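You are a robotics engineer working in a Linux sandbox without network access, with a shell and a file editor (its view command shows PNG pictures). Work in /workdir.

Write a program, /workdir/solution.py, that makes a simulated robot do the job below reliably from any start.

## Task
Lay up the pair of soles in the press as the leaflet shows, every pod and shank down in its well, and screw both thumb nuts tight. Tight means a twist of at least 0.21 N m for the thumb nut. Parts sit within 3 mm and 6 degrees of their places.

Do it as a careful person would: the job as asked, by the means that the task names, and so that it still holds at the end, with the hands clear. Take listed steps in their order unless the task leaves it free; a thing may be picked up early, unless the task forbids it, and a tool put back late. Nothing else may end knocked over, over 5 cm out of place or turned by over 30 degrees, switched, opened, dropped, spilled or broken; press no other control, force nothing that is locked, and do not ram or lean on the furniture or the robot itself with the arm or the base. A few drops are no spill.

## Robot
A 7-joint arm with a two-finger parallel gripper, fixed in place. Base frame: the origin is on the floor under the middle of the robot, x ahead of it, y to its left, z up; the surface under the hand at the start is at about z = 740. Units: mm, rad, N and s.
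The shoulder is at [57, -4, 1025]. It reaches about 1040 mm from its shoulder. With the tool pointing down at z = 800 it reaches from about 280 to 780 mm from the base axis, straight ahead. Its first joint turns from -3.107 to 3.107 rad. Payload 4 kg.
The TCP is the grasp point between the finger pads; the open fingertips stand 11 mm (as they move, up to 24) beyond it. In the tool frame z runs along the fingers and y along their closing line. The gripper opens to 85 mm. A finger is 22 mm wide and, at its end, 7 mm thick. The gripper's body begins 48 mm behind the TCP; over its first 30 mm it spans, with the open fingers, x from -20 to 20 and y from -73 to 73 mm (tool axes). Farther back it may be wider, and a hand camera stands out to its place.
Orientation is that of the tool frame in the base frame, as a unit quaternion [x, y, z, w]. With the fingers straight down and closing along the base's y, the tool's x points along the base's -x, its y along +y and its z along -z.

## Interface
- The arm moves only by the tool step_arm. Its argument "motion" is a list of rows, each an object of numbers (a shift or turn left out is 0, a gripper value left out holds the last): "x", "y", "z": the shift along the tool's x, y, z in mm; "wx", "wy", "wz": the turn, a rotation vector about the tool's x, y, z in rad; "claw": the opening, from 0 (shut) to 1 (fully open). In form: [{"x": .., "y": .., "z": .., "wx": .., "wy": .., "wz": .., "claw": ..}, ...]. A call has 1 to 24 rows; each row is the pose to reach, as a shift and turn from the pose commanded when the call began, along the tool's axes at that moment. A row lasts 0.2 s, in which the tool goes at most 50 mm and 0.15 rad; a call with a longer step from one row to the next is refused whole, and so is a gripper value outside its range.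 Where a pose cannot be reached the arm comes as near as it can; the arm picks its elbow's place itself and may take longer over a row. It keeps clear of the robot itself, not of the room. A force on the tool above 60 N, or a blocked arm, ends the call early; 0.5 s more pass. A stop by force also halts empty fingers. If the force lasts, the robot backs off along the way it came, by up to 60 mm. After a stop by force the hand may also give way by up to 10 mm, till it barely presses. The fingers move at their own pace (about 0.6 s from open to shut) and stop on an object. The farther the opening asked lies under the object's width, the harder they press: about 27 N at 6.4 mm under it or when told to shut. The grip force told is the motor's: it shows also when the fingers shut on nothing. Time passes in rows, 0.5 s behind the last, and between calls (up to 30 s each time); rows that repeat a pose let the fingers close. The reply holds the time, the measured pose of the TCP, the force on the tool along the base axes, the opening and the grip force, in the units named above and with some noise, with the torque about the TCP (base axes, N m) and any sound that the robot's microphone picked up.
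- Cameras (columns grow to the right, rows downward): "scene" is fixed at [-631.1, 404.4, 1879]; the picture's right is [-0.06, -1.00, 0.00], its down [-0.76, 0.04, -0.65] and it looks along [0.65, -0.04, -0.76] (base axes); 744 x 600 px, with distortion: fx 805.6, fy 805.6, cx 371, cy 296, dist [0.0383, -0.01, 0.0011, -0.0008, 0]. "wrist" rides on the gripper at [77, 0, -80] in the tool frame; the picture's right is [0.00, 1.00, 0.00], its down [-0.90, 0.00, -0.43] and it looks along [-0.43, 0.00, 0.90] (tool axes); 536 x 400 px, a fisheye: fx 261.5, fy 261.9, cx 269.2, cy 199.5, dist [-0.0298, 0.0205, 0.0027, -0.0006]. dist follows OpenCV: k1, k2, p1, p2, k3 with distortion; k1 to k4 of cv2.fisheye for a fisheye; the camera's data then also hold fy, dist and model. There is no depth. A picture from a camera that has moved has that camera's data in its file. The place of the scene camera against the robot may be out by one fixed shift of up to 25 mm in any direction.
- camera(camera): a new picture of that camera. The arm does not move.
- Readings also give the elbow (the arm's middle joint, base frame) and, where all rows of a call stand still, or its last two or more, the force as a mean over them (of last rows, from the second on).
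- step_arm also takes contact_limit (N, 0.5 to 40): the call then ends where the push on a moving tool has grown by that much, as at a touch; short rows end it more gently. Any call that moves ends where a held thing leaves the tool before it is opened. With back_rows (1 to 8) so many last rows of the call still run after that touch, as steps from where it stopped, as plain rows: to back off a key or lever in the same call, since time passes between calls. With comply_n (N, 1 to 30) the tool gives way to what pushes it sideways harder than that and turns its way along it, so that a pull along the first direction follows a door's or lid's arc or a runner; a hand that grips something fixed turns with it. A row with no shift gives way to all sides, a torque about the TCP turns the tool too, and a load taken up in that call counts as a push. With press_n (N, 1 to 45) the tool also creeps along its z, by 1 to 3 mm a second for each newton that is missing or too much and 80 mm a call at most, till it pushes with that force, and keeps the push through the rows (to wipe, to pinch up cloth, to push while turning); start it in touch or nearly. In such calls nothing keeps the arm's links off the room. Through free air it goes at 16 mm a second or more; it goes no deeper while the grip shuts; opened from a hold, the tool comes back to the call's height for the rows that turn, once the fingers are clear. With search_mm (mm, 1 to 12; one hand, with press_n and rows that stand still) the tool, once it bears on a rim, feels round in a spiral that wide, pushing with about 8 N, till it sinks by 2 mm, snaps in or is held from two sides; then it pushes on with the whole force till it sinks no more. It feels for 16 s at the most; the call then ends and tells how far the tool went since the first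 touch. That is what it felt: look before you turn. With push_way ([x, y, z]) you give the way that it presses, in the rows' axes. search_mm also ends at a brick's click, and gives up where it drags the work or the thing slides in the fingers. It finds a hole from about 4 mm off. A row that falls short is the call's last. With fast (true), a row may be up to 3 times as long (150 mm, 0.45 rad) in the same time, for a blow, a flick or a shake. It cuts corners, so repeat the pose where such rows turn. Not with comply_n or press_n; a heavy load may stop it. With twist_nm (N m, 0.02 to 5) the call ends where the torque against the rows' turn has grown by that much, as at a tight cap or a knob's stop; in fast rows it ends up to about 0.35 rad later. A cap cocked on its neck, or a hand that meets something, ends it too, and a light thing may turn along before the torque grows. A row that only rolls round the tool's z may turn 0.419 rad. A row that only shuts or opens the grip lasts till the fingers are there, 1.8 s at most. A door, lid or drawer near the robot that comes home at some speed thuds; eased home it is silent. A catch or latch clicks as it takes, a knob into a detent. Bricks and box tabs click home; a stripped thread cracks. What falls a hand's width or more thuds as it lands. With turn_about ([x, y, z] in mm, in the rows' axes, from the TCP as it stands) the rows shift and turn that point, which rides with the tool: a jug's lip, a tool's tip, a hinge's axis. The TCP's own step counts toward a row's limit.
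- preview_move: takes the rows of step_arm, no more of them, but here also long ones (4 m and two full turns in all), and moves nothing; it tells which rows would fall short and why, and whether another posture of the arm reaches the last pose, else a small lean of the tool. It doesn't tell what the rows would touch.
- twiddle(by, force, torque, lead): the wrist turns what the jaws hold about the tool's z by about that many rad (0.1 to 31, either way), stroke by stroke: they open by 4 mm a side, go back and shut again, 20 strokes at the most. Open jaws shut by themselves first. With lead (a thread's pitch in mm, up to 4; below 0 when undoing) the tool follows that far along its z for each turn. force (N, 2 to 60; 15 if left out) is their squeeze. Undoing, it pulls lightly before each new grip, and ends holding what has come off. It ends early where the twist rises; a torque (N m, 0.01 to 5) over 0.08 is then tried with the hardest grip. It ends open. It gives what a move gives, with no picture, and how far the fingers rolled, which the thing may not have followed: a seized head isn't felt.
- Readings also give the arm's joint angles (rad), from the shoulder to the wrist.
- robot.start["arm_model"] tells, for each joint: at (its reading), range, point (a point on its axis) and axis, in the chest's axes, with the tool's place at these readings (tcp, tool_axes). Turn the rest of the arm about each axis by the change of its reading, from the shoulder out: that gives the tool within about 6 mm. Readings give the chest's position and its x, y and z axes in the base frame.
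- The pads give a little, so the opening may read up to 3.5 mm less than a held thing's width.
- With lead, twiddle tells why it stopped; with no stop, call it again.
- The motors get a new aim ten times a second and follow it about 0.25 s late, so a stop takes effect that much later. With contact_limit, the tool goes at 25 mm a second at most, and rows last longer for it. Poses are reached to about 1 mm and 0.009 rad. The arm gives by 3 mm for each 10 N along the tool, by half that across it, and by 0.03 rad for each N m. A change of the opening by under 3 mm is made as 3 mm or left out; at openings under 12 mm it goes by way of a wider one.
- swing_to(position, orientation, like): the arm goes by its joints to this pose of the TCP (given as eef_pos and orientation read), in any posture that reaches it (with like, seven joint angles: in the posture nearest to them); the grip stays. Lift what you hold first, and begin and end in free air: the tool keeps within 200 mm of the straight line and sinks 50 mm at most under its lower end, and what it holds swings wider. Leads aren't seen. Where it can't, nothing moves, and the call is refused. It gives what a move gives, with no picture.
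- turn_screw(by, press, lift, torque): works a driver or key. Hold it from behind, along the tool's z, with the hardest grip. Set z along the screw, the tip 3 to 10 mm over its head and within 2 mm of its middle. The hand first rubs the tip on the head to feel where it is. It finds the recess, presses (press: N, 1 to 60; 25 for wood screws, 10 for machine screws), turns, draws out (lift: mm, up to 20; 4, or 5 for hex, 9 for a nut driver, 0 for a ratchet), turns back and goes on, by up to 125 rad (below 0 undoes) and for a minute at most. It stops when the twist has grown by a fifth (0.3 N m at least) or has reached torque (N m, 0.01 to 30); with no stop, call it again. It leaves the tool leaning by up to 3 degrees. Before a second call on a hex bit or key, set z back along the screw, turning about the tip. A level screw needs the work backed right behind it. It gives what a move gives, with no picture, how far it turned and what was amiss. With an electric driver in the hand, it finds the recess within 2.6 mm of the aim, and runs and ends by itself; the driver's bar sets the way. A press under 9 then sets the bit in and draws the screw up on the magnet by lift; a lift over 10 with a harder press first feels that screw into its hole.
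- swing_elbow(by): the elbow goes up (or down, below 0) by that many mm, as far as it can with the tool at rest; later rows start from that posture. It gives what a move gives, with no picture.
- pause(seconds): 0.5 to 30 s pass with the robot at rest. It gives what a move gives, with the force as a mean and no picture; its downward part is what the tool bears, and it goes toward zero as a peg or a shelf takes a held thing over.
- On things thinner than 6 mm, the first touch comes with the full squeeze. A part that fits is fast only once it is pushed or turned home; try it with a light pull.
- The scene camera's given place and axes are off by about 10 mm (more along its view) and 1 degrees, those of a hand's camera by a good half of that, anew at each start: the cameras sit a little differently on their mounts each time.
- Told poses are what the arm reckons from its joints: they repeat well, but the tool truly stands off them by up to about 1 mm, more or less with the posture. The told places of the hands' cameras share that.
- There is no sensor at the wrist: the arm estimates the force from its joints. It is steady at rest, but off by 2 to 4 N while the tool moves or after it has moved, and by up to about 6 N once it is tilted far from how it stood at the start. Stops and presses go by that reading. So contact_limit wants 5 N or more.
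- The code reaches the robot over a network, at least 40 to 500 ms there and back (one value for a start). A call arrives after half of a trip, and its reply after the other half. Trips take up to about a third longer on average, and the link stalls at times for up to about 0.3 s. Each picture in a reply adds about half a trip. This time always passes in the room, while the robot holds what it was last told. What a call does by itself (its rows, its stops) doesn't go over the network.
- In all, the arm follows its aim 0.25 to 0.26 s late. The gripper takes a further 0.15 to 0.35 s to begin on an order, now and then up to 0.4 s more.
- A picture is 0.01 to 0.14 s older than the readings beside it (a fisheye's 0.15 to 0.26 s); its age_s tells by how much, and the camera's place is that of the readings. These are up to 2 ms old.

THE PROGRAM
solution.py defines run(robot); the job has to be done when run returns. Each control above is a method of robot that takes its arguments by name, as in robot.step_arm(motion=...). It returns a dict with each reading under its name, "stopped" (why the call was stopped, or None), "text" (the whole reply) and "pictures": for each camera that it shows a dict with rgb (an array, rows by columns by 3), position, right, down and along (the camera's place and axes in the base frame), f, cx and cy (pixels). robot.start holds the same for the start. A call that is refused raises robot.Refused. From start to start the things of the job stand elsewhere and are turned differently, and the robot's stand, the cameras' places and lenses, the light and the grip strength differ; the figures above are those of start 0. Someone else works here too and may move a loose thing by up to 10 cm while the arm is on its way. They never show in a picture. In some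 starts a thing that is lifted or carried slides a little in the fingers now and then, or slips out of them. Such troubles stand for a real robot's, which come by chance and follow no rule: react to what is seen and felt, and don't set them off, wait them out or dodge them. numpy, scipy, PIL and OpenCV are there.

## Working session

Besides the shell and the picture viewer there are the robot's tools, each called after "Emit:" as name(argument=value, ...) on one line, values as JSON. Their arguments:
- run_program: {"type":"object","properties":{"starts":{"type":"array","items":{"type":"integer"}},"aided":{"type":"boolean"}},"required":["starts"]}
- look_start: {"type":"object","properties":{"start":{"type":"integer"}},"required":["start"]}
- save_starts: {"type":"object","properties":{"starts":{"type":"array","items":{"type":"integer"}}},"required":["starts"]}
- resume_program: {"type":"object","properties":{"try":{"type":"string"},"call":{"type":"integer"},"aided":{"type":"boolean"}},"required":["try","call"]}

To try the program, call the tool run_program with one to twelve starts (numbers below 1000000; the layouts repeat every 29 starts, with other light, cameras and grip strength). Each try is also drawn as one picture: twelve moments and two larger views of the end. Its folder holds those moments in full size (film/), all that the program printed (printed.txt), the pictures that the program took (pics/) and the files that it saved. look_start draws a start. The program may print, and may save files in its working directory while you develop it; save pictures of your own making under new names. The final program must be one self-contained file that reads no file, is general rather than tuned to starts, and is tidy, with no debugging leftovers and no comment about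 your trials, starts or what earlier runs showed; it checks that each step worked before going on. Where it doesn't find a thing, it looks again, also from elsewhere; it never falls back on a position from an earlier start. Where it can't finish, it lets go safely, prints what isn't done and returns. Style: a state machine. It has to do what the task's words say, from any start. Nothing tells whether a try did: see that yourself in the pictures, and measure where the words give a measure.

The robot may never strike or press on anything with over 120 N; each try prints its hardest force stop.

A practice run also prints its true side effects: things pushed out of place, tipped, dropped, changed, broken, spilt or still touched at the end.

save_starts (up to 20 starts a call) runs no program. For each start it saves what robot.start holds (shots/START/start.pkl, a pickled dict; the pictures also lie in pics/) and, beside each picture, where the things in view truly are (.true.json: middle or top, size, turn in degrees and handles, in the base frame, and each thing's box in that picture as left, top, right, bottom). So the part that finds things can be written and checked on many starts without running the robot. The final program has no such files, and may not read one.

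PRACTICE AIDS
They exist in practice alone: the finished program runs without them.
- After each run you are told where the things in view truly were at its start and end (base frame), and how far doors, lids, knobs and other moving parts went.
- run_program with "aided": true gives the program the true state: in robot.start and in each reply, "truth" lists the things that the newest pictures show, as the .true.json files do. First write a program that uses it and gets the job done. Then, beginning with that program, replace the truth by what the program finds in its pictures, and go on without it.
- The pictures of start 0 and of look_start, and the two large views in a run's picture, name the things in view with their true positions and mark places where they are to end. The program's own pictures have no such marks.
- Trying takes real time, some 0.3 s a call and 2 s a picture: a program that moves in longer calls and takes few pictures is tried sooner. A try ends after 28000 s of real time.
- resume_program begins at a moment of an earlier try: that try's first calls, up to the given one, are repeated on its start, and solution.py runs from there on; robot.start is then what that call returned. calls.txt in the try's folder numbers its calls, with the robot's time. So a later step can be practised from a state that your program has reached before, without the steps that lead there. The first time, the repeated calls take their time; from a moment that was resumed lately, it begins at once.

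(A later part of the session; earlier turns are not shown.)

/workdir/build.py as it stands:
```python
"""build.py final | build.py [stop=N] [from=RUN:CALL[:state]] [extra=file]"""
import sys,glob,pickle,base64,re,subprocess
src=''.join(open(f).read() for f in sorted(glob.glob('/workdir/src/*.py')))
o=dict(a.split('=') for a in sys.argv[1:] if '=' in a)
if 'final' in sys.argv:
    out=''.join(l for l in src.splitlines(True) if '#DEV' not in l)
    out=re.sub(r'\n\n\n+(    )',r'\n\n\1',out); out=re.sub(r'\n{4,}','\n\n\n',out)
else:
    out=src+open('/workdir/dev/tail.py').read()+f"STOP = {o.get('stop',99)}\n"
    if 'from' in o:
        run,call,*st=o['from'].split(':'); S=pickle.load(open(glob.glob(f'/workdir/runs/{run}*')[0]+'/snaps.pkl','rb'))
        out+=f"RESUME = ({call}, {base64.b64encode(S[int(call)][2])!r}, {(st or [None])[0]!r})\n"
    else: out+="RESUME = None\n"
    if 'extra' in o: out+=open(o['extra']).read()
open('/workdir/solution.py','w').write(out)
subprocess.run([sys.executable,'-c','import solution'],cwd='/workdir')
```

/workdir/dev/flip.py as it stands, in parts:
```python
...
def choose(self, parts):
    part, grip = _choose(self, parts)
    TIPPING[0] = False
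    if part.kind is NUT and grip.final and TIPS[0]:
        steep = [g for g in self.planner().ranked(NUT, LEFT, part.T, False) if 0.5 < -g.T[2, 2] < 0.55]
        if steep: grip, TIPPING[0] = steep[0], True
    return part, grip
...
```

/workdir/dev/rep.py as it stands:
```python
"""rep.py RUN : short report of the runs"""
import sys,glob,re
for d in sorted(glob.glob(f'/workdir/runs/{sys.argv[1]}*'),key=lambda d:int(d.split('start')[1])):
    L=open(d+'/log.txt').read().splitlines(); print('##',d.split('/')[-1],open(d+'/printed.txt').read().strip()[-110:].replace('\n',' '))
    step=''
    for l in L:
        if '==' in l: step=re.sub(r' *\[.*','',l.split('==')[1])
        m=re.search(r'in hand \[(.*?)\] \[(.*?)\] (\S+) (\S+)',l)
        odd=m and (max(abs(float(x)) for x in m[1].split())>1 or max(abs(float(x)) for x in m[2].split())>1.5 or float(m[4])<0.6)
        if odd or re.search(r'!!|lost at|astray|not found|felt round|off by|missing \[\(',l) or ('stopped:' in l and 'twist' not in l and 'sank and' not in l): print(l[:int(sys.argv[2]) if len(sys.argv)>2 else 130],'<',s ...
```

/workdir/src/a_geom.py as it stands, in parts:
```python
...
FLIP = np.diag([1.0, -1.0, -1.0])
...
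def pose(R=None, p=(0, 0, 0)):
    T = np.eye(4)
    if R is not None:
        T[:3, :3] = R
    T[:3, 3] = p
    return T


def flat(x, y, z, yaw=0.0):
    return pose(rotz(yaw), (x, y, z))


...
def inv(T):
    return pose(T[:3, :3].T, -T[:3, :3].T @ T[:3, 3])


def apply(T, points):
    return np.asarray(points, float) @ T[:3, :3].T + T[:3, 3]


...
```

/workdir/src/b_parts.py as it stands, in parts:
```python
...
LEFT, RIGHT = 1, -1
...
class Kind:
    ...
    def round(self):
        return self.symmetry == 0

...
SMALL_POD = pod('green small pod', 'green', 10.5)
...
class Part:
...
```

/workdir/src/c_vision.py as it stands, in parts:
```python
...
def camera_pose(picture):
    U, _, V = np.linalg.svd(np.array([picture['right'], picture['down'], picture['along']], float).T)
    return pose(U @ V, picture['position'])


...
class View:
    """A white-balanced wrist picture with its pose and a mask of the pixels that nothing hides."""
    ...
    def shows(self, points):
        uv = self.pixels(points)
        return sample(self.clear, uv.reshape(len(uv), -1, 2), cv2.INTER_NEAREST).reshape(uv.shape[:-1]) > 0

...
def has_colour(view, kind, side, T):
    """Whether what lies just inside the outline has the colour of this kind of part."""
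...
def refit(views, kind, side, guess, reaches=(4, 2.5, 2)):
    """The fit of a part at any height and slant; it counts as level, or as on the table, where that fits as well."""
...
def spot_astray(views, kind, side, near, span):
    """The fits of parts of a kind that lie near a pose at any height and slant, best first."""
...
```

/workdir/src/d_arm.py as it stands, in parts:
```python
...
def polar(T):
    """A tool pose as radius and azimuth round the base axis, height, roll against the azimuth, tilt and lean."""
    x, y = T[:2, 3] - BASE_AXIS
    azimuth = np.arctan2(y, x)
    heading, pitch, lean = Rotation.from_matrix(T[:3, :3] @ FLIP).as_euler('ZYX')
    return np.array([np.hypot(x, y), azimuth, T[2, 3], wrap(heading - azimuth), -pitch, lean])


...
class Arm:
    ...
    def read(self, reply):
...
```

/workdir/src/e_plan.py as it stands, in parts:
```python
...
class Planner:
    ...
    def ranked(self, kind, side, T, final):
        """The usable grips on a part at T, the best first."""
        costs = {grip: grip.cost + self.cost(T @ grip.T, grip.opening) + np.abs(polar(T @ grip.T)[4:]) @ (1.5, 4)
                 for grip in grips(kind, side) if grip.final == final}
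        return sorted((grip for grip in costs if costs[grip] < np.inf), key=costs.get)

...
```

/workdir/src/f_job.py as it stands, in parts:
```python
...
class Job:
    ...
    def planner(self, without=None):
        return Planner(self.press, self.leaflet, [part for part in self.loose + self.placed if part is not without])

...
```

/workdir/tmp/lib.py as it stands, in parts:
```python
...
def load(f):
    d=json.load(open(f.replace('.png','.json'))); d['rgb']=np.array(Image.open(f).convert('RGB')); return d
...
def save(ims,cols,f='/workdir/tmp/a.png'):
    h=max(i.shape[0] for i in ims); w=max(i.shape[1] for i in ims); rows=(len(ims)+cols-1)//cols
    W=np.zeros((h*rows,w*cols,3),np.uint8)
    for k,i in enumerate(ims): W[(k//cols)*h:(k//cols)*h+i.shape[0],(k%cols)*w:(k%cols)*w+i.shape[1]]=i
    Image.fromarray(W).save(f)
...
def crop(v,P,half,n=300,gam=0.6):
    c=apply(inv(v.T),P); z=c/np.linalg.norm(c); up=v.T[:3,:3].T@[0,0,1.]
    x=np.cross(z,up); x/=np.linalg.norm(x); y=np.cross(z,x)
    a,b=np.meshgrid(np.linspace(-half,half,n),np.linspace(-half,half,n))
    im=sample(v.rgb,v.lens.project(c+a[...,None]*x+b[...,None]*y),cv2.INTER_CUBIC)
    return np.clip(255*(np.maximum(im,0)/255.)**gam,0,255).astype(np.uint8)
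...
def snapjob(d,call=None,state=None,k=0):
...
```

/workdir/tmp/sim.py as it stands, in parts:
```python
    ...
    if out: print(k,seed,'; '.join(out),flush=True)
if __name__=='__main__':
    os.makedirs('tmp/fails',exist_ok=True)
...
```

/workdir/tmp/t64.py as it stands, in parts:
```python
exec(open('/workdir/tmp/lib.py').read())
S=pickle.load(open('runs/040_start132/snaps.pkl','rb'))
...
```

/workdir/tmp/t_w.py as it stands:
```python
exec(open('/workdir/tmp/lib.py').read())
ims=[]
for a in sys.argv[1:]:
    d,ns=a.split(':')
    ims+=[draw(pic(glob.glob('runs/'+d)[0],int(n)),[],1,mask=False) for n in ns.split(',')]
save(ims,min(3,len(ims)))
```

```bash
cd /workdir && python build.py stop=14 && cat tmp/lib.py && cat dev/model.py | head -60; ls dev tmp | tr '\n' ' '; python tmp/t_w.py 044_start161:319,321,323,407,410,413
```

```text
import sys,json,glob,os,pickle,time
import numpy as np
from PIL import Image
np.set_printoptions(precision=3,suppress=True,linewidth=200)
for _f in sorted(glob.glob('/workdir/src/*.py')): exec(compile(open(_f).read(),_f,'exec'))
def load(f):
    d=json.load(open(f.replace('.png','.json'))); d['rgb']=np.array(Image.open(f).convert('RGB')); return d
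_a=np.radians(25.46); MT=pose(np.array([[0,1,0],[-np.cos(_a),0,-np.sin(_a)],[-np.sin(_a),0,np.cos(_a)]]).T,[77,0,-80])
def mkview(f,mount=MT,gap=85,white=None):
    d=load(f); return View(d,camera_pose(d)@inv(MT),mount,gap,table_colour(d) if white is None else white)
def save(ims,cols,f='/workdir/tmp/a.png'):
    h=max(i.shape[0] for i in ims); w=max(i.shape[1] for i in ims); rows=(len(ims)+cols-1)//cols
    W=np.zeros((h*rows,w*cols,3),np.uint8)
    for k,i in enumerate(ims): W[(k//cols)*h:(k//cols)*h+i.shape[0],(k%cols)*w:(k%cols)*w+i.shape[1]]=i
    Image.fromarray(W).save(f)
def draw(v,items,scale=2,box=None,mask=True):
    im=np.clip(255*(v.rgb/255)**0.7,0,255).astype(np.uint8)
    if mask: im[v.clear==0]=im[v.clear==0]*0.7+np.array([40,0,40])
    im=cv2.resize(im,None,fx=scale,fy=scale,interpolation=cv2.INTER_CUBIC)
    for shape,T in items:
        e=trace(v,shape,T,2); u=v.pixels(apply(T,e.points))
        for p,o,s,d in zip(u,e.found,e.seen,e.off):
            if s: cv2.circle(im,tuple(((p+0.5)*scale-0.5).round().astype(int)),1,(0,255,255) if o and abs(d)<1 else (255,0,255),-1)
    if box is not None: im=im[int(box[1]*scale):int(box[3]*scale),int(box[0]*scale):int(box[2]*scale)]
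    return im
def ortho(v,Tf,xr,yr,z,res):
    X,Y=np.meshgrid(np.arange(xr[0],xr[1],res),np.arange(yr[1],yr[0],-res))
    return np.clip(255*(np.maximum(sample(v.rgb,v.pixels(apply(Tf,np.stack([X,Y,np.full_like(X,z)],-1))),cv2.INTER_CUBIC),0)/255)**.7,0,255).astype(np.uint8)
def crop(v,P,half,n=300,gam=0.6):
    c=apply(inv(v.T),P); z=c/np.linalg.norm(c); up=v.T[:3,:3].T@[0,0,1.]
    x=np.cross(z,up); x/=np.linalg.norm(x); y=np.cross(z,x)
    a,b=np.meshgrid(np.linspace(-half,half,n),np.linspace(-half,half,n))
    im=sample(v.rgb,v.lens.project(c+a[...,None]*x+b[...,None]*y),cv2.INTER_CUBIC)
    return np.clip(255*(np.maximum(im,0)/255.)**gam,0,255).astype(np.uint8)
def truth(n):
    out={}
    for f in sorted(glob.glob(f'/workdir/shots/{n%29}/pics/*.true.json')):
        for t in json.load(open(f))['things']: out[(t['name'],round(t['centre'][0]),round(t['centre'][1]))]=t
    return list(out.values())
def xyy(T): return np.r_[T[:3,3],np.degrees(yaw_of(T))].round(1)
def runviews(d):
    c=np.load(d+'/calib.npz'); vs=[]
    for f in sorted(glob.glob(d+'/pics/*wrist.png'))[1:]:
        p=load(f); v=View(p,camera_pose(p)@inv(c['told']),c['mount'],85,c['white']); v.f=f; vs.append(v)
    return c,vs
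KINDS_=[OUTSOLE,MIDSOLE,BOARD,SHANK,HEEL_POD,BALL_POD,SMALL_POD,BAR,NUT]
def pic(d,n):
    """picture number n (as logged) of a run"""
    c=np.load(d+'/calib.npz'); L=pickle.load(open(d+'/looks.pkl','rb'))
    p=load(sorted(glob.glob(d+'/pics/*wrist.png'))[n])
    return View(p,camera_pose(p)@inv(c['told']),c['mount'],L[n-1][0],c['white'])
def pic(d,n):
    c=np.load(d+'/calib.npz'); L=pickle.load(open(d+'/looks.pkl','rb'))
    p=load(sorted(glob.glob(d+'/pics/*wrist.png'))[-len(L):][n-1])
    return View(p,camera_pose(p)@inv(c['told']),c['mount'],L[n-1][0],c['white'])
import io
def log(*a): print(*a)
def snapjob(d,call=None,state=None,k=0):
    S=pickle.load(open(d+'/snaps.pkl','rb'))
    if call is None: call=[c for c,v in S.items() if v[0]==state][k]
    job=Job.__new__(Job)
    class U(pickle.Unpickler):
        def persistent_load(s,k):
            if k[0]=='M': return getattr(job,k[1:])
            return None if k=='robot' else globals()[k[1:]] if k[0]=='C' else next(x for x in STOCK if x.name==k[1:])
    dd,name=U(io.BytesIO(S[call][2])).load(); job.__dict__.update(dd); return job
def pic(d,n):
    c=np.load(d+'/calib.npz'); fs=sorted(glob.glob(d+'/pics/*wrist.png'),key=lambda f:int(os.path.basename(f).split('_')[0]))
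    if os.path.exists(d+'/looks.pkl'):
        L=pickle.load(open(d+'/looks.pkl','rb')); gap=L[n-1][0]
        f=fs[n] if int(os.path.basename(fs[0]).split('_')[0])==0 and len(fs)>len(L) else fs[-len(L):][n-1]
    else: gap=85; f=fs[n]
    p=load(f)
    return View(p,camera_pose(p)@inv(c['told']),c['mount'],gap,c['white'])
def rebuild(d,ns,table_at=12):
    c=np.load(d+'/calib.npz'); job=Job.__new__(Job)
    job.press,job.leaflet,job.table=c['press'],c['leaflet'],None
    job.todo=leaflet_steps(); job.loose,job.placed,job.setbacks=[],[],[]; job.part=None
    for n in ns:
        job.note(pic(d,n))
        if n==table_at: job.table=Table(np.vstack([apply(job.press, at_height(PLATE_OUTLINE[0], 0)),*(apply(p.T, body_points(p.kind, p.side)) for p in job.loose)]))
    return job
def plan_map(job,extra=(),s=0.8):
    W=np.full((int(1100*s),int(1700*s),3),255,np.uint8)
    def px(P): P=np.asarray(P,float); return np.c_[(1000-P[:,1])*s,(1000-P[:,0])*s].round().astype(np.int32)
    for r in (330,500,650,720): cv2.polylines(W,[px(circle(60,0,r,90)[0])],True,(220,220,220),1)
    cv2.polylines(W,[px(job.table.hull[:,0])],True,(0,160,0),1)
    cv2.polylines(W,[px(apply(job.press,at_height(PLATE_OUTLINE[0],0)))],True,(0,0,0),1)
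    cv2.polylines(W,[px(apply(job.leaflet,at_height(rectangle(75,0,150,430,2,2,0)[0],0)))],True,(0,0,0),1)
    for p in job.loose+job.placed: cv2.polylines(W,[px(apply(p.T,at_height(p.kind.outline[0]*[1,p.side],0)))],True,(255,0,0) if p.missed else (0,0,255),1)
    for k,sd,T in extra: cv2.polylines(W,[px(apply(T,at_height(k.outline[0]*[1,sd],0)))],True,(255,0,255),1)
    return W
Arm.model = {'at': [-0.5243, 0.51592, -1.09973, 1.41476, 0.46077, 1.48388, 2.58605], 'range': [[-3.05433, 3.05433], [-2.19911, 2.19911], [-3.05433, 3.05433], [0.03491, 2.53073], [-3.05433, 3.05433], [-2.04204, 2.04204], [-3.05433, 3.05433]], 'point': [[60.0, 0.0, -128.4], [57.3, -4.7, 0.0], [143.9, -62.1, 183.0], [230.9, -109.1, 368.8], [404.2, 6.0, 353.7], [493.6, 62.1, 344.6], [493.9, 61.8, 177.1]], 'axis': [[0.0, 0.0, 1.0], [0.5006, 0.8657, 0.0], [-0.427, 0.2469, -0.8699], [-0.4438, 0.781, 0.4395], [-0.8447, -0.5283, 0.0859], [-0.5306, 0.8476, -0.0038], [-0.0028, 0.0028, 1.0]], 'slides': [False, False, False, False, False, False, False], 'tcp': [494.3, 61.4, 35.1], 'tool_axes': [[-1.0, -0.0037, -0.0028], [-0.0037, 1.0, -0.0028], [0.0028, -0.0028, -1.0]]}
dev: drop.py ed.py flip.py model.py rep.py tail.py x1.py x2.py x3.py  tmp: a.png b.png ba2.py ba_plate.py dev.py exp1.py exp2.py exp3.py fails l9.pkl layouts.pkl layouts2.pkl leaf0.png lib.py mont.py plate.pkl rows.pkl sc_a.png sc_b.png scenes0.png scenes12.png scenes16.png scenes4.png scenes8.png shapes1.py sim.py t.py t1.py t10.py t11.py t12.py t13.py t14.py t15.py t16.py t17.py t18.py t19.py t2.py t20.py t21.py t22.py t23.py t24.py t25.py t26.py t27.py t28.py t29.py t3.py t30.py t31.py t32.py t33.py t34.py t35.py t36.py t60.py t61.py t62.py t63.py t64.py t9.py t_a.py t_c.py t_find.py t_leaf.py t_leaf2.py t_nut.py t_plate.py t_spot.py t_v.py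 t_w.py wells.png wells.py Traceback (most recent call last):
  File "/workdir/tmp/t_w.py", line 5, in <module>
    ims+=[draw(pic(glob.glob('runs/'+d)[0],int(n)),[],1,mask=False) for n in ns.split(',')]
               ~~~^^^^^^^^^^^^^^^^^^^^^^^^^^^^^^^^
  File "<string>", line 68, in pic
    fid = stack.enter_context(open(os.fspath(file), "rb"))
                              ~~~~^^^^^^^^^^^^^^^^^^^^^^^
FileNotFoundError: [Errno 2] No such file or directory: 'runs/044_start161/calib.npz'
```

View /workdir/tmp/a.png

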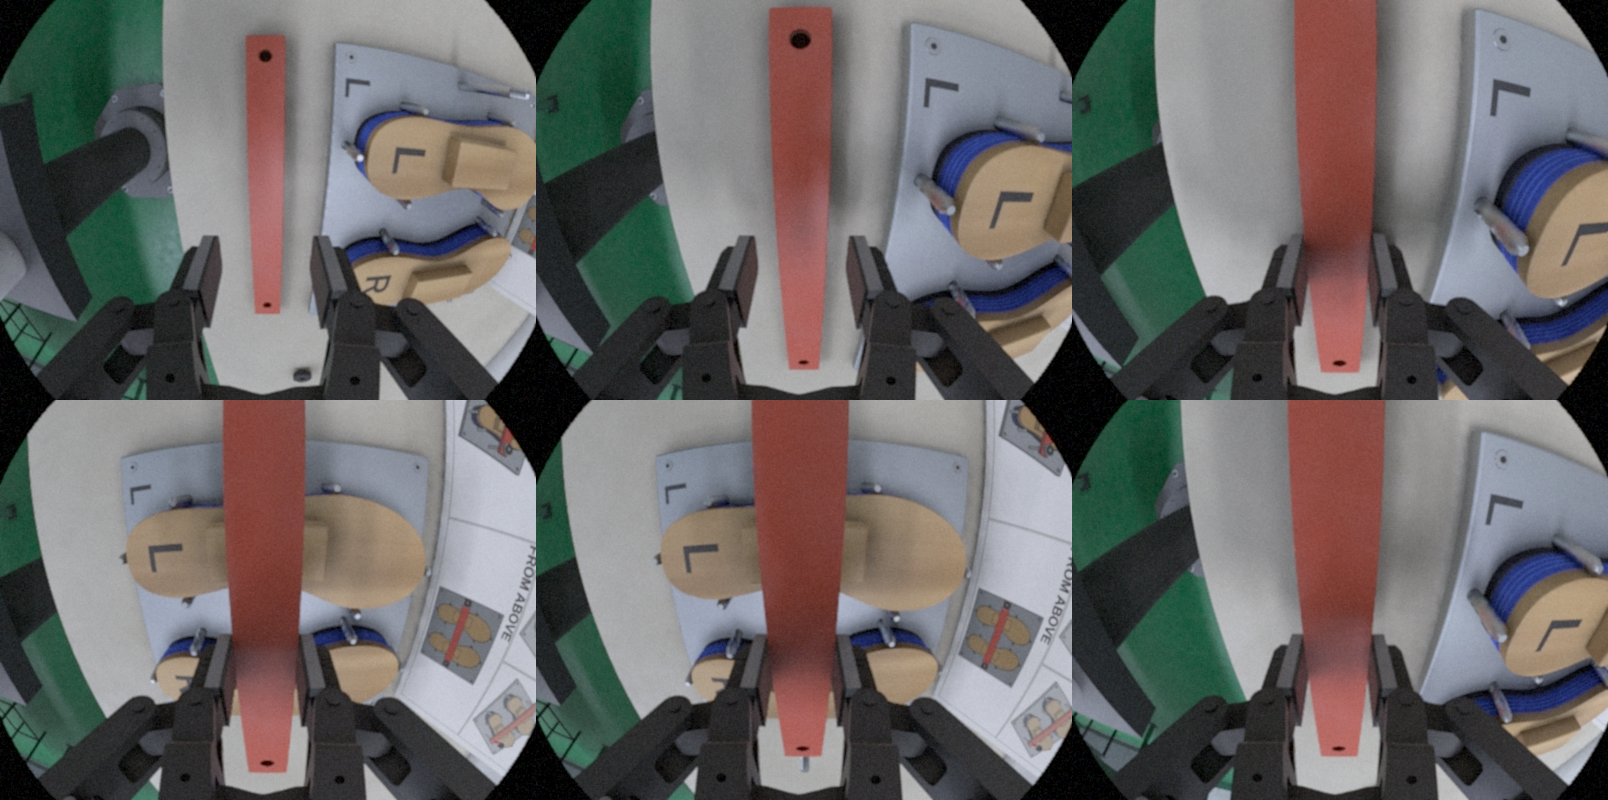

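Emit:
run_program(starts=[161])

```text
start 161: the program ran to its end; ended at 678 s after 320 calls; force stops 0; side effects: none; picture: runs/045_start161/film.png
truly, at the start (base frame, mm): left outsole middle [610.0, 201.0, 744.0], turned -88.0 degrees; left midsole middle [605.0, -323.0, 748.0], turned -92.0 degrees; left press board middle [673.0, 469.0, 752.0], turned -61.0 degrees; yellow heel pod middle [513.0, 298.0, 745.0], turned 5.0 degrees; red ball pod middle [488.0, 532.0, 745.0], turned 49.0 degrees; green small pod middle [460.0, 410.0, 745.0], turned 171.0 degrees; green small pod middle [436.0, 347.0, 745.0], turned -142.0 degrees; white arch shank middle [426.0, 285.0, 745.0], turned -30.0 degrees; right outsole middle [605.0, -214.0, 744.0], turned -94.0 degrees; right midsole middle [771.0, 305.0, 748.0], turned 86.0 degrees; right press board middle [746.0, -483.0, 752.0], turned -123.0 degrees; yellow heel pod middle [450.0, -283.0, 745.0], turned 71.0 degrees; red ball pod middle [464.0, -434.0, 745.0], turned -64.0 degrees; green small pod middle [414.0, -177.0, 745.0], turned 92.0 degrees; green small pod middle [371.0, -292.0, 745.0], turned -127.0 degrees; white arch shank middle [505.0, -501.0, 745.0], turned -179.0 degrees
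truly, at the end (base frame, mm): left outsole middle [605.0, 50.0, 756.0], turned -90.0 degrees; left midsole middle [605.0, 50.0, 768.0], turned -91.0 degrees; left press board middle [673.0, 469.0, 752.0], turned -61.0 degrees; yellow heel pod middle [533.0, 52.0, 772.0], turned -79.0 degrees; red ball pod middle [653.0, -44.0, 772.0], turned 42.0 degrees; green small pod middle [689.0, -53.0, 772.0], turned 124.0 degrees; green small pod middle [688.0, 42.0, 772.0], turned 164.0 degrees; white arch shank middle [594.0, 56.0, 772.0], turned -90.0 degrees; right outsole middle [605.0, -60.0, 756.0], turned -90.0 degrees; right midsole middle [605.0, -60.0, 768.0], turned -90.0 degrees; right press board middle [746.0, -483.0, 752.0], turned -123.0 degrees; yellow heel pod middle [532.0, -61.0, 772.0], turned 56.0 degrees; red ball pod middle [653.0, 33.0, 772.0], turned -49.0 degrees; green small pod middle [649.0, 68.0, 772.0], turned 57.0 degrees; green small pod middle [649.0, -78.0, 772.0], turned -46.0 degrees; white arch shank middle [593.0, -66.0, 772.0], turned -90.0 degrees
Setback with the midsole (left): the part has tipped in the fingers.
Setback with the green small pod (right): stopped in row 15: the held thing left the tool; the commanded pose is now the measured one.
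Setback with the green small pod (left): stopped in row 4: the held thing left the tool; the commanded pose is now the measured one.
```

```bash
cd /workdir && cp runs/045_start161/calib.npz runs/044_start161/ && cat > tmp/u1.py <<'E'
exec(open('/workdir/tmp/lib.py').read())
d='runs/044_start161'
c=np.load(d+'/calib.npz')
def P(n,gap=85):
    p=load(f'{d}/pics/{n:03d}_wrist.png'); return View(p,camera_pose(p)@inv(c['told']),c['mount'],gap,c['white'])
if __name__=='__main__':
    ns=[407,410,413,415,417,419,421,423,425,427,429,431,434,436,438,442,444,447,451,455,457,460,464,467,470,474,476,479,484,486,489,493,495,498]
    X=np.array([657,119,763.]); ims=[]
    for n in ns:
        v=P(n); im=crop(v,X,35,200); cv2.putText(im,str(n),(3,15),0,0.5,(255,0,0),1); ims.append(im)
        print(n,(inv(c['press'])@v.tool)[:3,3].round(),np.degrees(polar(v.tool)[3:]).round(), v.shows(X[None])[0])
    save(ims,7)
E
python tmp/u1.py
```

```text
407 [ 43. 105. 198.] [-86.  -0.   0.] True
410 [ 43. 105. 198.] [63.  0. -0.] True
413 [ -56. -370.  288.] [37. 20.  0.] True
415 [-236. -370.  288.] [51. 20.  0.] True
417 [-216.  -34.  288.] [ 7. 20.  0.] True
419 [-237.  310.  288.] [-45.  20.   0.] True
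421 [-57. 309. 288.] [-32.  20.  -0.] True
423 [-167.  469.  288.] [-51.  20.  -0.] True
425 [-197.  140.  288.] [-21.  20.   0.] True
427 [-196. -200.  288.] [30. 20.  0.] True
429 [-168. -527.  288.] [55. 20.  0.] False
431 [ -55. -424.  288.] [41. 20. -0.] True
434 [  23. -250.  289.] [24. 20. -0.] True
436 [ 23. 190. 288.] [-18.  20.  -0.] True
438 [-27. 397. 288.] [-37.  20.  -0.] True
442 [ 79.  -2. 199.] [17.  0. -0.] True
444 [ 80.  -2. 198.] [-57.   0.   0.] True
447 [ 57.  56. 198.] [91. -0. -0.] True
451 [ 48. 131.  54.] [63. -4. -6.] True
455 [ 61. 179. 198.] [-14.   8.   2.] True
457 [ 61. 179. 198.] [-88.   0.   8.] True
460 [ 61. 179. 198.] [61.  4. -7.] True
464 [-29. 112. 198.] [ 3.  0. -0.] True
467 [-29. 112. 198.] [-72.   0.   0.] True
470 [-29. 112. 198.] [78.  0.  0.] True
474 [ 81.  80. 198.] [ 9.  7. -1.] True
476 [ 81.  81. 198.] [-65.   3.   7.] True
479 [ 82.  80. 198.] [84.  1. -7.] True
484 [ 31. 206. 198.] [-16.   0.   0.] True
486 [ 31. 207. 198.] [-91.  -0.   0.] True
489 [ 32. 206. 198.] [58. -0. -0.] True
493 [ 15.  57. 198.] [15.  0.  0.] True
495 [ 15.  57. 198.] [-59.  -0.  -0.] True
498 [ 15.  57. 198.] [90. -0.  0.] True
```

View /workdir/tmp/a.png

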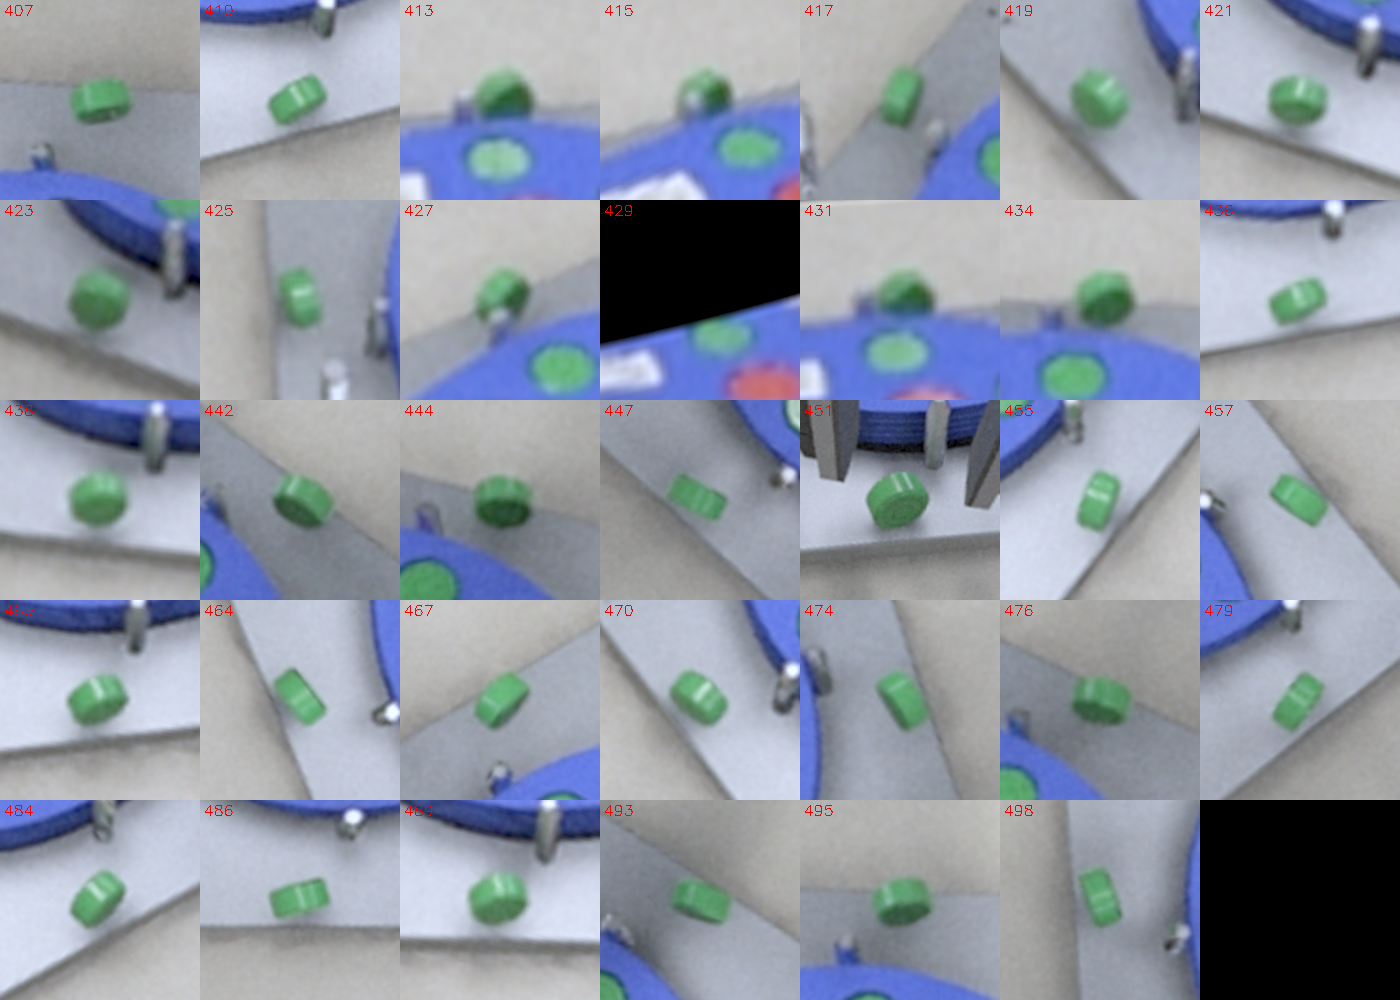

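```bash
cd /workdir && cat > tmp/u2.py <<'E'
exec(open('/workdir/tmp/u1.py').read().split("if __name__")[0])
for ns in [(319,321,323),(363,367,370),(373,375,377),(405,407,410),(442,444,447),(455,457,460),(464,467,470),(474,476,479),(484,486,489),(493,495,498)]:
    vs=[P(n) for n in ns]
    print(ns,[(inv(c['press'])@v.tool)[:3,3].round().tolist() for v in vs][:1])
    t=time.time()
    near=c['press']@flat(40,90,-12)
    fs=spot_astray(vs,SMALL_POD,LEFT,near,130)
    seen=[]
    for f in fs:
        L=inv(c['press'])@f.T; m=apply(L,[0,0,5])
        if np.linalg.norm(m-[52,124,11])<30 and len(seen)<5:
            seen.append(1); print('   ',m.round(1),L[:3,2].round(2),round(f.seen,2),round(f.match,2))
    print('   n',len(fs),'first',[ (apply(inv(c['press'])@f.T,[0,0,5]).round().tolist(),round(f.match,2)) for f in fs[:2]], round(time.time()-t))
E
python tmp/u2.py; python - <<'E'
exec(open('/workdir/tmp/u1.py').read().split("if __name__")[0])
for f in sorted(glob.glob(d+'/pics/*wrist.png'))[-85:-34]:
    n=int(os.path.basename(f)[:3]); v=P(n); print(n,(inv(c['press'])@v.tool)[:3,3].round(),end=' | ')
E
```

```text
(319, 321, 323) [[-81.0, -320.0, 288.0]]
   n 51 first [([47.0, 76.0, 22.0], np.float64(0.96)), ([47.0, 76.0, 22.0], np.float64(0.96))] 11
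(363, 367, 370) [[84.0, 49.0, 107.0]]
    [ 51.4 125.6   8.1] [0.18 0.58 0.79] 1.0 0.68
   n 116 first [([85.0, 49.0, 26.0], np.float64(1.0)), ([85.0, 49.0, 26.0], np.float64(1.0))] 13
(373, 375, 377) [[73.0, 77.0, 198.0]]
   n 17 first [([45.0, 76.0, 23.0], np.float64(0.89)), ([45.0, 76.0, 23.0], np.float64(0.88))] 11
(405, 407, 410) [[43.0, 105.0, 198.0]]
   n 90 first [([44.0, 75.0, 24.0], np.float64(0.93)), ([44.0, 75.0, 24.0], np.float64(0.92))] 11
(442, 444, 447) [[79.0, -2.0, 199.0]]
    [ 51.8 128.8   4.2] [-0.01  0.28  0.96] 1.0 0.65
   n 97 first [([85.0, 50.0, 23.0], np.float64(1.0)), ([85.0, 50.0, 23.0], np.float64(1.0))] 13
(455, 457, 460) [[61.0, 179.0, 198.0]]
   n 106 first [([43.0, 73.0, 20.0], np.float64(0.9)), ([42.0, 73.0, 20.0], np.float64(0.9))] 12
(464, 467, 470) [[-29.0, 112.0, 198.0]]
   n 82 first [([85.0, 49.0, 24.0], np.float64(0.99)), ([85.0, 49.0, 24.0], np.float64(0.99))] 11
(474, 476, 479) [[81.0, 80.0, 198.0]]
   n 105 first [([43.0, 75.0, 22.0], np.float64(1.0)), ([43.0, 75.0, 22.0], np.float64(1.0))] 12
(484, 486, 489) [[31.0, 206.0, 198.0]]
    [ 53.2 119.4   5.4] [-0.07  0.67  0.74] 1.0 0.56
   n 103 first [([43.0, 74.0, 23.0], np.float64(0.88)), ([43.0, 75.0, 25.0], np.float64(0.87))] 11
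(493, 495, 498) [[15.0, 57.0, 198.0]]
   n 91 first [([45.0, 75.0, 25.0], np.float64(1.0)), ([45.0, 75.0, 25.0], np.float64(1.0))] 11
261 [-189. -171.  116.] | 263 [-189. -172.   44.] | 267 [-189. -172.   16.] | 270 [45. 75. 68.] | 278 [ 44.  75. 107.] | 281 [-231. -287.  116.] | 283 [-232. -288.   45.] | 286 [-232. -287.   16.] | 289 [ 45. -73.  68.] | 298 [ 45. -73. 106.] | 300 [-168.  351.  117.] | 302 [-168.  351.   45.] | 305 [-169.  350.   17.] | 311 [ 72.  77. 198.] | 313 [ 72.  78. 198.] | 316 [ 73.  77. 198.] | 319 [ -81. -320.  288.] | 321 [-261. -320.  289.] | 323 [-215.   23.  288.] | 325 [-262.  359.  287.] | 327 [-82. 360. 288.] | 329 [-193.  520.  288.] | 331 [-222.  190.  288.] | 334 [-221. -150.  289.] | 336 [-190. -480.  288.] | 338 [ -42. -410.  288.] | 340 [  -1. -200.  288.] | 342 [ -2. 240. 288.] | 344 [-57. 433. 288.] | 346 [-144.  414.  117.] | 348 [-144.  414.   44.] | 352 [-144.  414.   16.] | 355 [84. 49. 68.] | 363 [ 84.  49. 107.] | 367 [ 72.  77. 198.] | 370 [ 72.  78. 198.] | 373 [ 73.  77. 198.] | 375 [ -82. -320.  288.] | 377 [-261. -320.  288.] | 379 [-214.   23.  288.] | 382 [-262.  360.  289.] | 384 [-82. 359. 288.] | 386 [-192.  520.  288.] | 388 [-221.  190.  288.] | 390 [-222. -150.  288.] | 392 [-191. -480.  288.] | 394 [ -42. -409.  288.] | 396 [  -2. -200.  288.] | 398 [ -2. 240. 288.] | 401 [-57. 434. 288.] | 405 [ 43. 105. 198.] | 
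```

```bash
cd /workdir && cat dev/drop.py dev/flip.py | head -120; python dev/rep.py 045 | head -30; cat > tmp/u3.py <<'E'
exec(open('/workdir/tmp/u1.py').read().split("if __name__")[0])
def at(m,axis):
    axis=np.array(axis,float); R=Rotation.align_vectors([axis],[[0,0,1]])[0].as_matrix()
    return c['press']@pose(R,m)@flat(0,0,-5)
for ns in [(311,313,316),(367,370,373),(405,407,410),(442,444,447),(455,457,460),(464,467,470),(474,476,479),(484,486,489),(493,495,498)]:
    vs=[P(n) for n in ns]; t=time.time(); out=[]
    for yaw in np.arange(0,180,30):
        f=refit(vs,SMALL_POD,LEFT,at([53,125,12],[np.cos(np.radians(yaw)),np.sin(np.radians(yaw)),0]),(6,4,2.5,2)); out.append(f)
    f=max(out,key=lambda f:f.match); L=inv(c['press'])@f.T
    print(ns,apply(L,[0,0,5]).round(1),L[:3,2].round(2),round(f.seen,2),[round(float(f.match),2) for f in out],[bool(has_colour(v,SMALL_POD,LEFT,f.T)) for v in vs],round((time.time()-t)/6,3))
S=pickle.load(open('runs/045_start161/snaps.pkl','rb'))
k=[k for k,v in S.items() if v[0]=='seek'][-1]; job=snapjob('runs/045_start161',k); print(k,job.todo[0])
for T in (f.T,f.T@pose(FLIP,(0,0,10))):
    part=Part(SMALL_POD,LEFT,T); job.loose=[p for p in job.loose if p.kind is not SMALL_POD]+[part]
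    r=job.planner(without=part).ranked(SMALL_POD,LEFT,T,False); print(len(r),[(np.degrees(polar(T@g.T)[3:]).round().tolist(),g.opening) for g in r[:4]])
    try: print(job.choose([part])[1].opening)
    except Setback as e: print(e)
E
python tmp/u3.py
```

```text
# ---- practice only: let go of each carried part once, somewhere on its way
DROP_KINDS = (BOARD, BAR, NUT)
_carry, _dropped, _rng = Job.carry, set(), []
def carry(self):
    if not _rng: _rng.append(np.random.default_rng(int(self.press[0, 3] * 1000) + SEED))
    key = len(self.placed)
    if key in _dropped or (DROP_KINDS and self.part.kind not in DROP_KINDS): return _carry(self)
    _dropped.add(key)
    arm = self.arm
    def follow(poses, gap=None):
        del arm.follow
        k = int(len(poses) * _rng[0].uniform(0.25, 0.97))
        if k > 4: arm.follow(poses[:k - 4])
        rows = poses[max(k - 4, 0):k + 1]
        out = [dict(zip(('x', 'y', 'z', 'wx', 'wy', 'wz'), step_of(inv(arm.aim) @ T).tolist())) for T in rows]
        out[1]['claw'] = min((self.grip.width + 14) / STROKE, 1)
        arm.settle(arm.robot.step_arm(motion=out))
        raise Setback('DROP %d/%d' % (k, len(poses)))
    arm.follow = follow
    return _carry(self)
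Job.carry = carry
SEED = 0
PATIENCE = 6
STOP = 99

# ---- practice only: tip an upright nut over on purpose a few times
_choose, _letting_go, _set_down, TIPS, TIPPING = Job.choose, letting_go, Job.set_down, [3], [False]
def choose(self, parts):
    part, grip = _choose(self, parts)
    TIPPING[0] = False
    if part.kind is NUT and grip.final and TIPS[0]:
        steep = [g for g in self.planner().ranked(NUT, LEFT, part.T, False) if 0.5 < -g.T[2, 2] < 0.55]
        if steep: grip, TIPPING[0] = steep[0], True
    return part, grip
def letting_go(held):
    if TIPPING[0]: return pose(down(0, (-0.77, -0.55, -0.87)[TIPS[0] - 1]), (0, 0, NUT.size + (4, 0.5, 17)[TIPS[0] - 1])) @ flat(*-apply(held, [0, 0, KNOB_MIDDLE]))
    return _letting_go(held)
def set_down(self):
    state = _set_down(self)
    if TIPPING[0]: TIPS[0] -= 1; TIPPING[0] = False; log('   TIPPED'); self.views = []
    return state
Job.choose, Job.set_down = choose, set_down
## 045_start161  small pod (left): stopped in row 4: the held thing left the tool; the commanded pose is now the measured one.
 26    in hand [-3.36 -0.8  -4.44] [-0.75  7.97 -0.88] 0.86 1. <  midsole (left)
 26 !! setback in align the part has tipped in the fingers <  midsole (left)
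 40    in hand [-1.46  1.58 -0.23] [0.03 0.14 2.46] 0.84 0.97 <  midsole (right)
 45    in hand [ 1.36  0.01 -0.1 ] [ 0.   -1.02  0.42] 0.69 1. <  shank (left)
 79    stopped: stopped in row 15: the held thing left the tool; the commanded pose is now the measured one force [-0.7  0.   1.3] <  green small pod (right)
 79    off by [-127.18  130.83   36.94   -0.     -0.01    0.84]  <  green small pod (right)
 79    stopped: stopped in row 15: the held thing left the tool; the commanded pose is now the measured one force [-0.7  0.   1.3] <  green small pod (right)
 79 !! setback in carry stopped in row 15: the held thing left the tool; the commanded pose is now the measured one <  green small pod (right)
 79    lost at [  11.2 -272.8   -3.4   -0.5    0.3  -25.5] 14.1 <  green small pod (right)
 89    stopped: stopped in row 4: the held thing left the tool; the commanded pose is now the measured one force [-1.5 -0.6  1.2]  <  green small pod (left)
 89    off by [  0.62   0.13 -11.08   0.     0.    -0.  ]  <  green small pod (left)
 89    stopped: stopped in row 4: the held thing left the tool; the commanded pose is now the measured one force [-1.5 -0.6  1.2]  <  green small pod (left)
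 89 !! setback in seat stopped in row 4: the held thing left the tool; the commanded pose is now the measured one <  green small pod (left)
 89    lost at [84.8 46.  23.7  0.2 -0.1 -0.8] 12. <  green small pod (left)
 92    astray at ([83.2, 49.3, 20.6, 41.5, 7.5, 7.9], 0.93) ([83.2, 49.3, 20.6, 41.3, 7.5, 7.6], 0.93) <  green small pod (left)
(311, 313, 316) [ 52.8 124.    9.4] [-0.37  0.92 -0.11] 1.0 [0.46, 0.48, 0.39, 0.81, 0.91, 0.97] [True, True, True] 0.028
(367, 370, 373) [ 53.4 124.2  10.5] [-0.35  0.93 -0.1 ] 1.0 [0.47, 0.42, 0.6, 0.81, 0.84, 0.96] [True, True, True] 0.026
(405, 407, 410) [ 52.8 124.2   9.1] [-0.28  0.96 -0.06] 1.0 [0.42, 0.42, 0.81, 0.94, 0.95, 0.94] [True, True, True] 0.026
(442, 444, 447) [ 53.4 124.4  10.2] [-0.25  0.96  0.08] 1.0 [0.53, 0.37, 0.8, 1.0, 0.98, 0.81] [True, True, True] 0.029
(455, 457, 460) [ 52.7 123.9   8.9] [-0.22  0.97  0.03] 1.0 [0.43, 0.43, 0.89, 0.92, 0.88, 0.75] [True, True, True] 0.027
(464, 467, 470) [ 53.4 124.    9. ] [-0.2   0.98  0.06] 1.0 [0.51, 0.44, 0.93, 0.92, 0.91, 0.53] [True, True, True] 0.026
(474, 476, 479) [ 52.8 124.4  10.7] [-0.24  0.97  0.01] 1.0 [0.47, 0.41, 0.47, 0.91, 0.91, 0.74] [True, True, True] 0.026
(484, 486, 489) [ 52.6 123.8   9.7] [-0.22  0.97  0.08] 1.0 [0.55, 0.46, 1.0, 1.0, 1.0, 1.0] [True, True, True] 0.029
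(493, 495, 498) [ 53.3 123.6  10.6] [-0.29  0.96 -0.03] 1.0 [0.34, 0.46, 0.54, 0.75, 0.81, 0.64] [True, True, True] 0.026
257 green small pod (right)
0 []
the hand cannot get at it
0 []
the hand cannot get at it
```

```bash
cd /workdir && cat > tmp/u4.py <<'E'
exec(open('/workdir/tmp/u1.py').read().split("if __name__")[0])
X=np.array([657.5,119,762.5]); ims=[]
for n in (270,278,355,363,444,451):
    v=P(n); im=crop(v,X,18,400,0.8); cv2.putText(im,str(n),(3,15),0,0.5,(255,0,0),1); ims.append(im)
save(ims[2:],4)
E
python tmp/u4.py; grep -l "DROP" runs/*/log.txt | head -40 | tr '\n' ' '
```

```text
runs/027_start1/log.txt runs/027_start10/log.txt runs/027_start11/log.txt runs/027_start12/log.txt runs/027_start14/log.txt runs/027_start15/log.txt runs/027_start16/log.txt runs/027_start18/log.txt runs/027_start19/log.txt runs/027_start4/log.txt runs/027_start7/log.txt runs/030_start14/log.txt runs/030_start2/log.txt runs/030_start22/log.txt runs/030_start52/log.txt runs/030_start55/log.txt runs/030_start9/log.txt 
```

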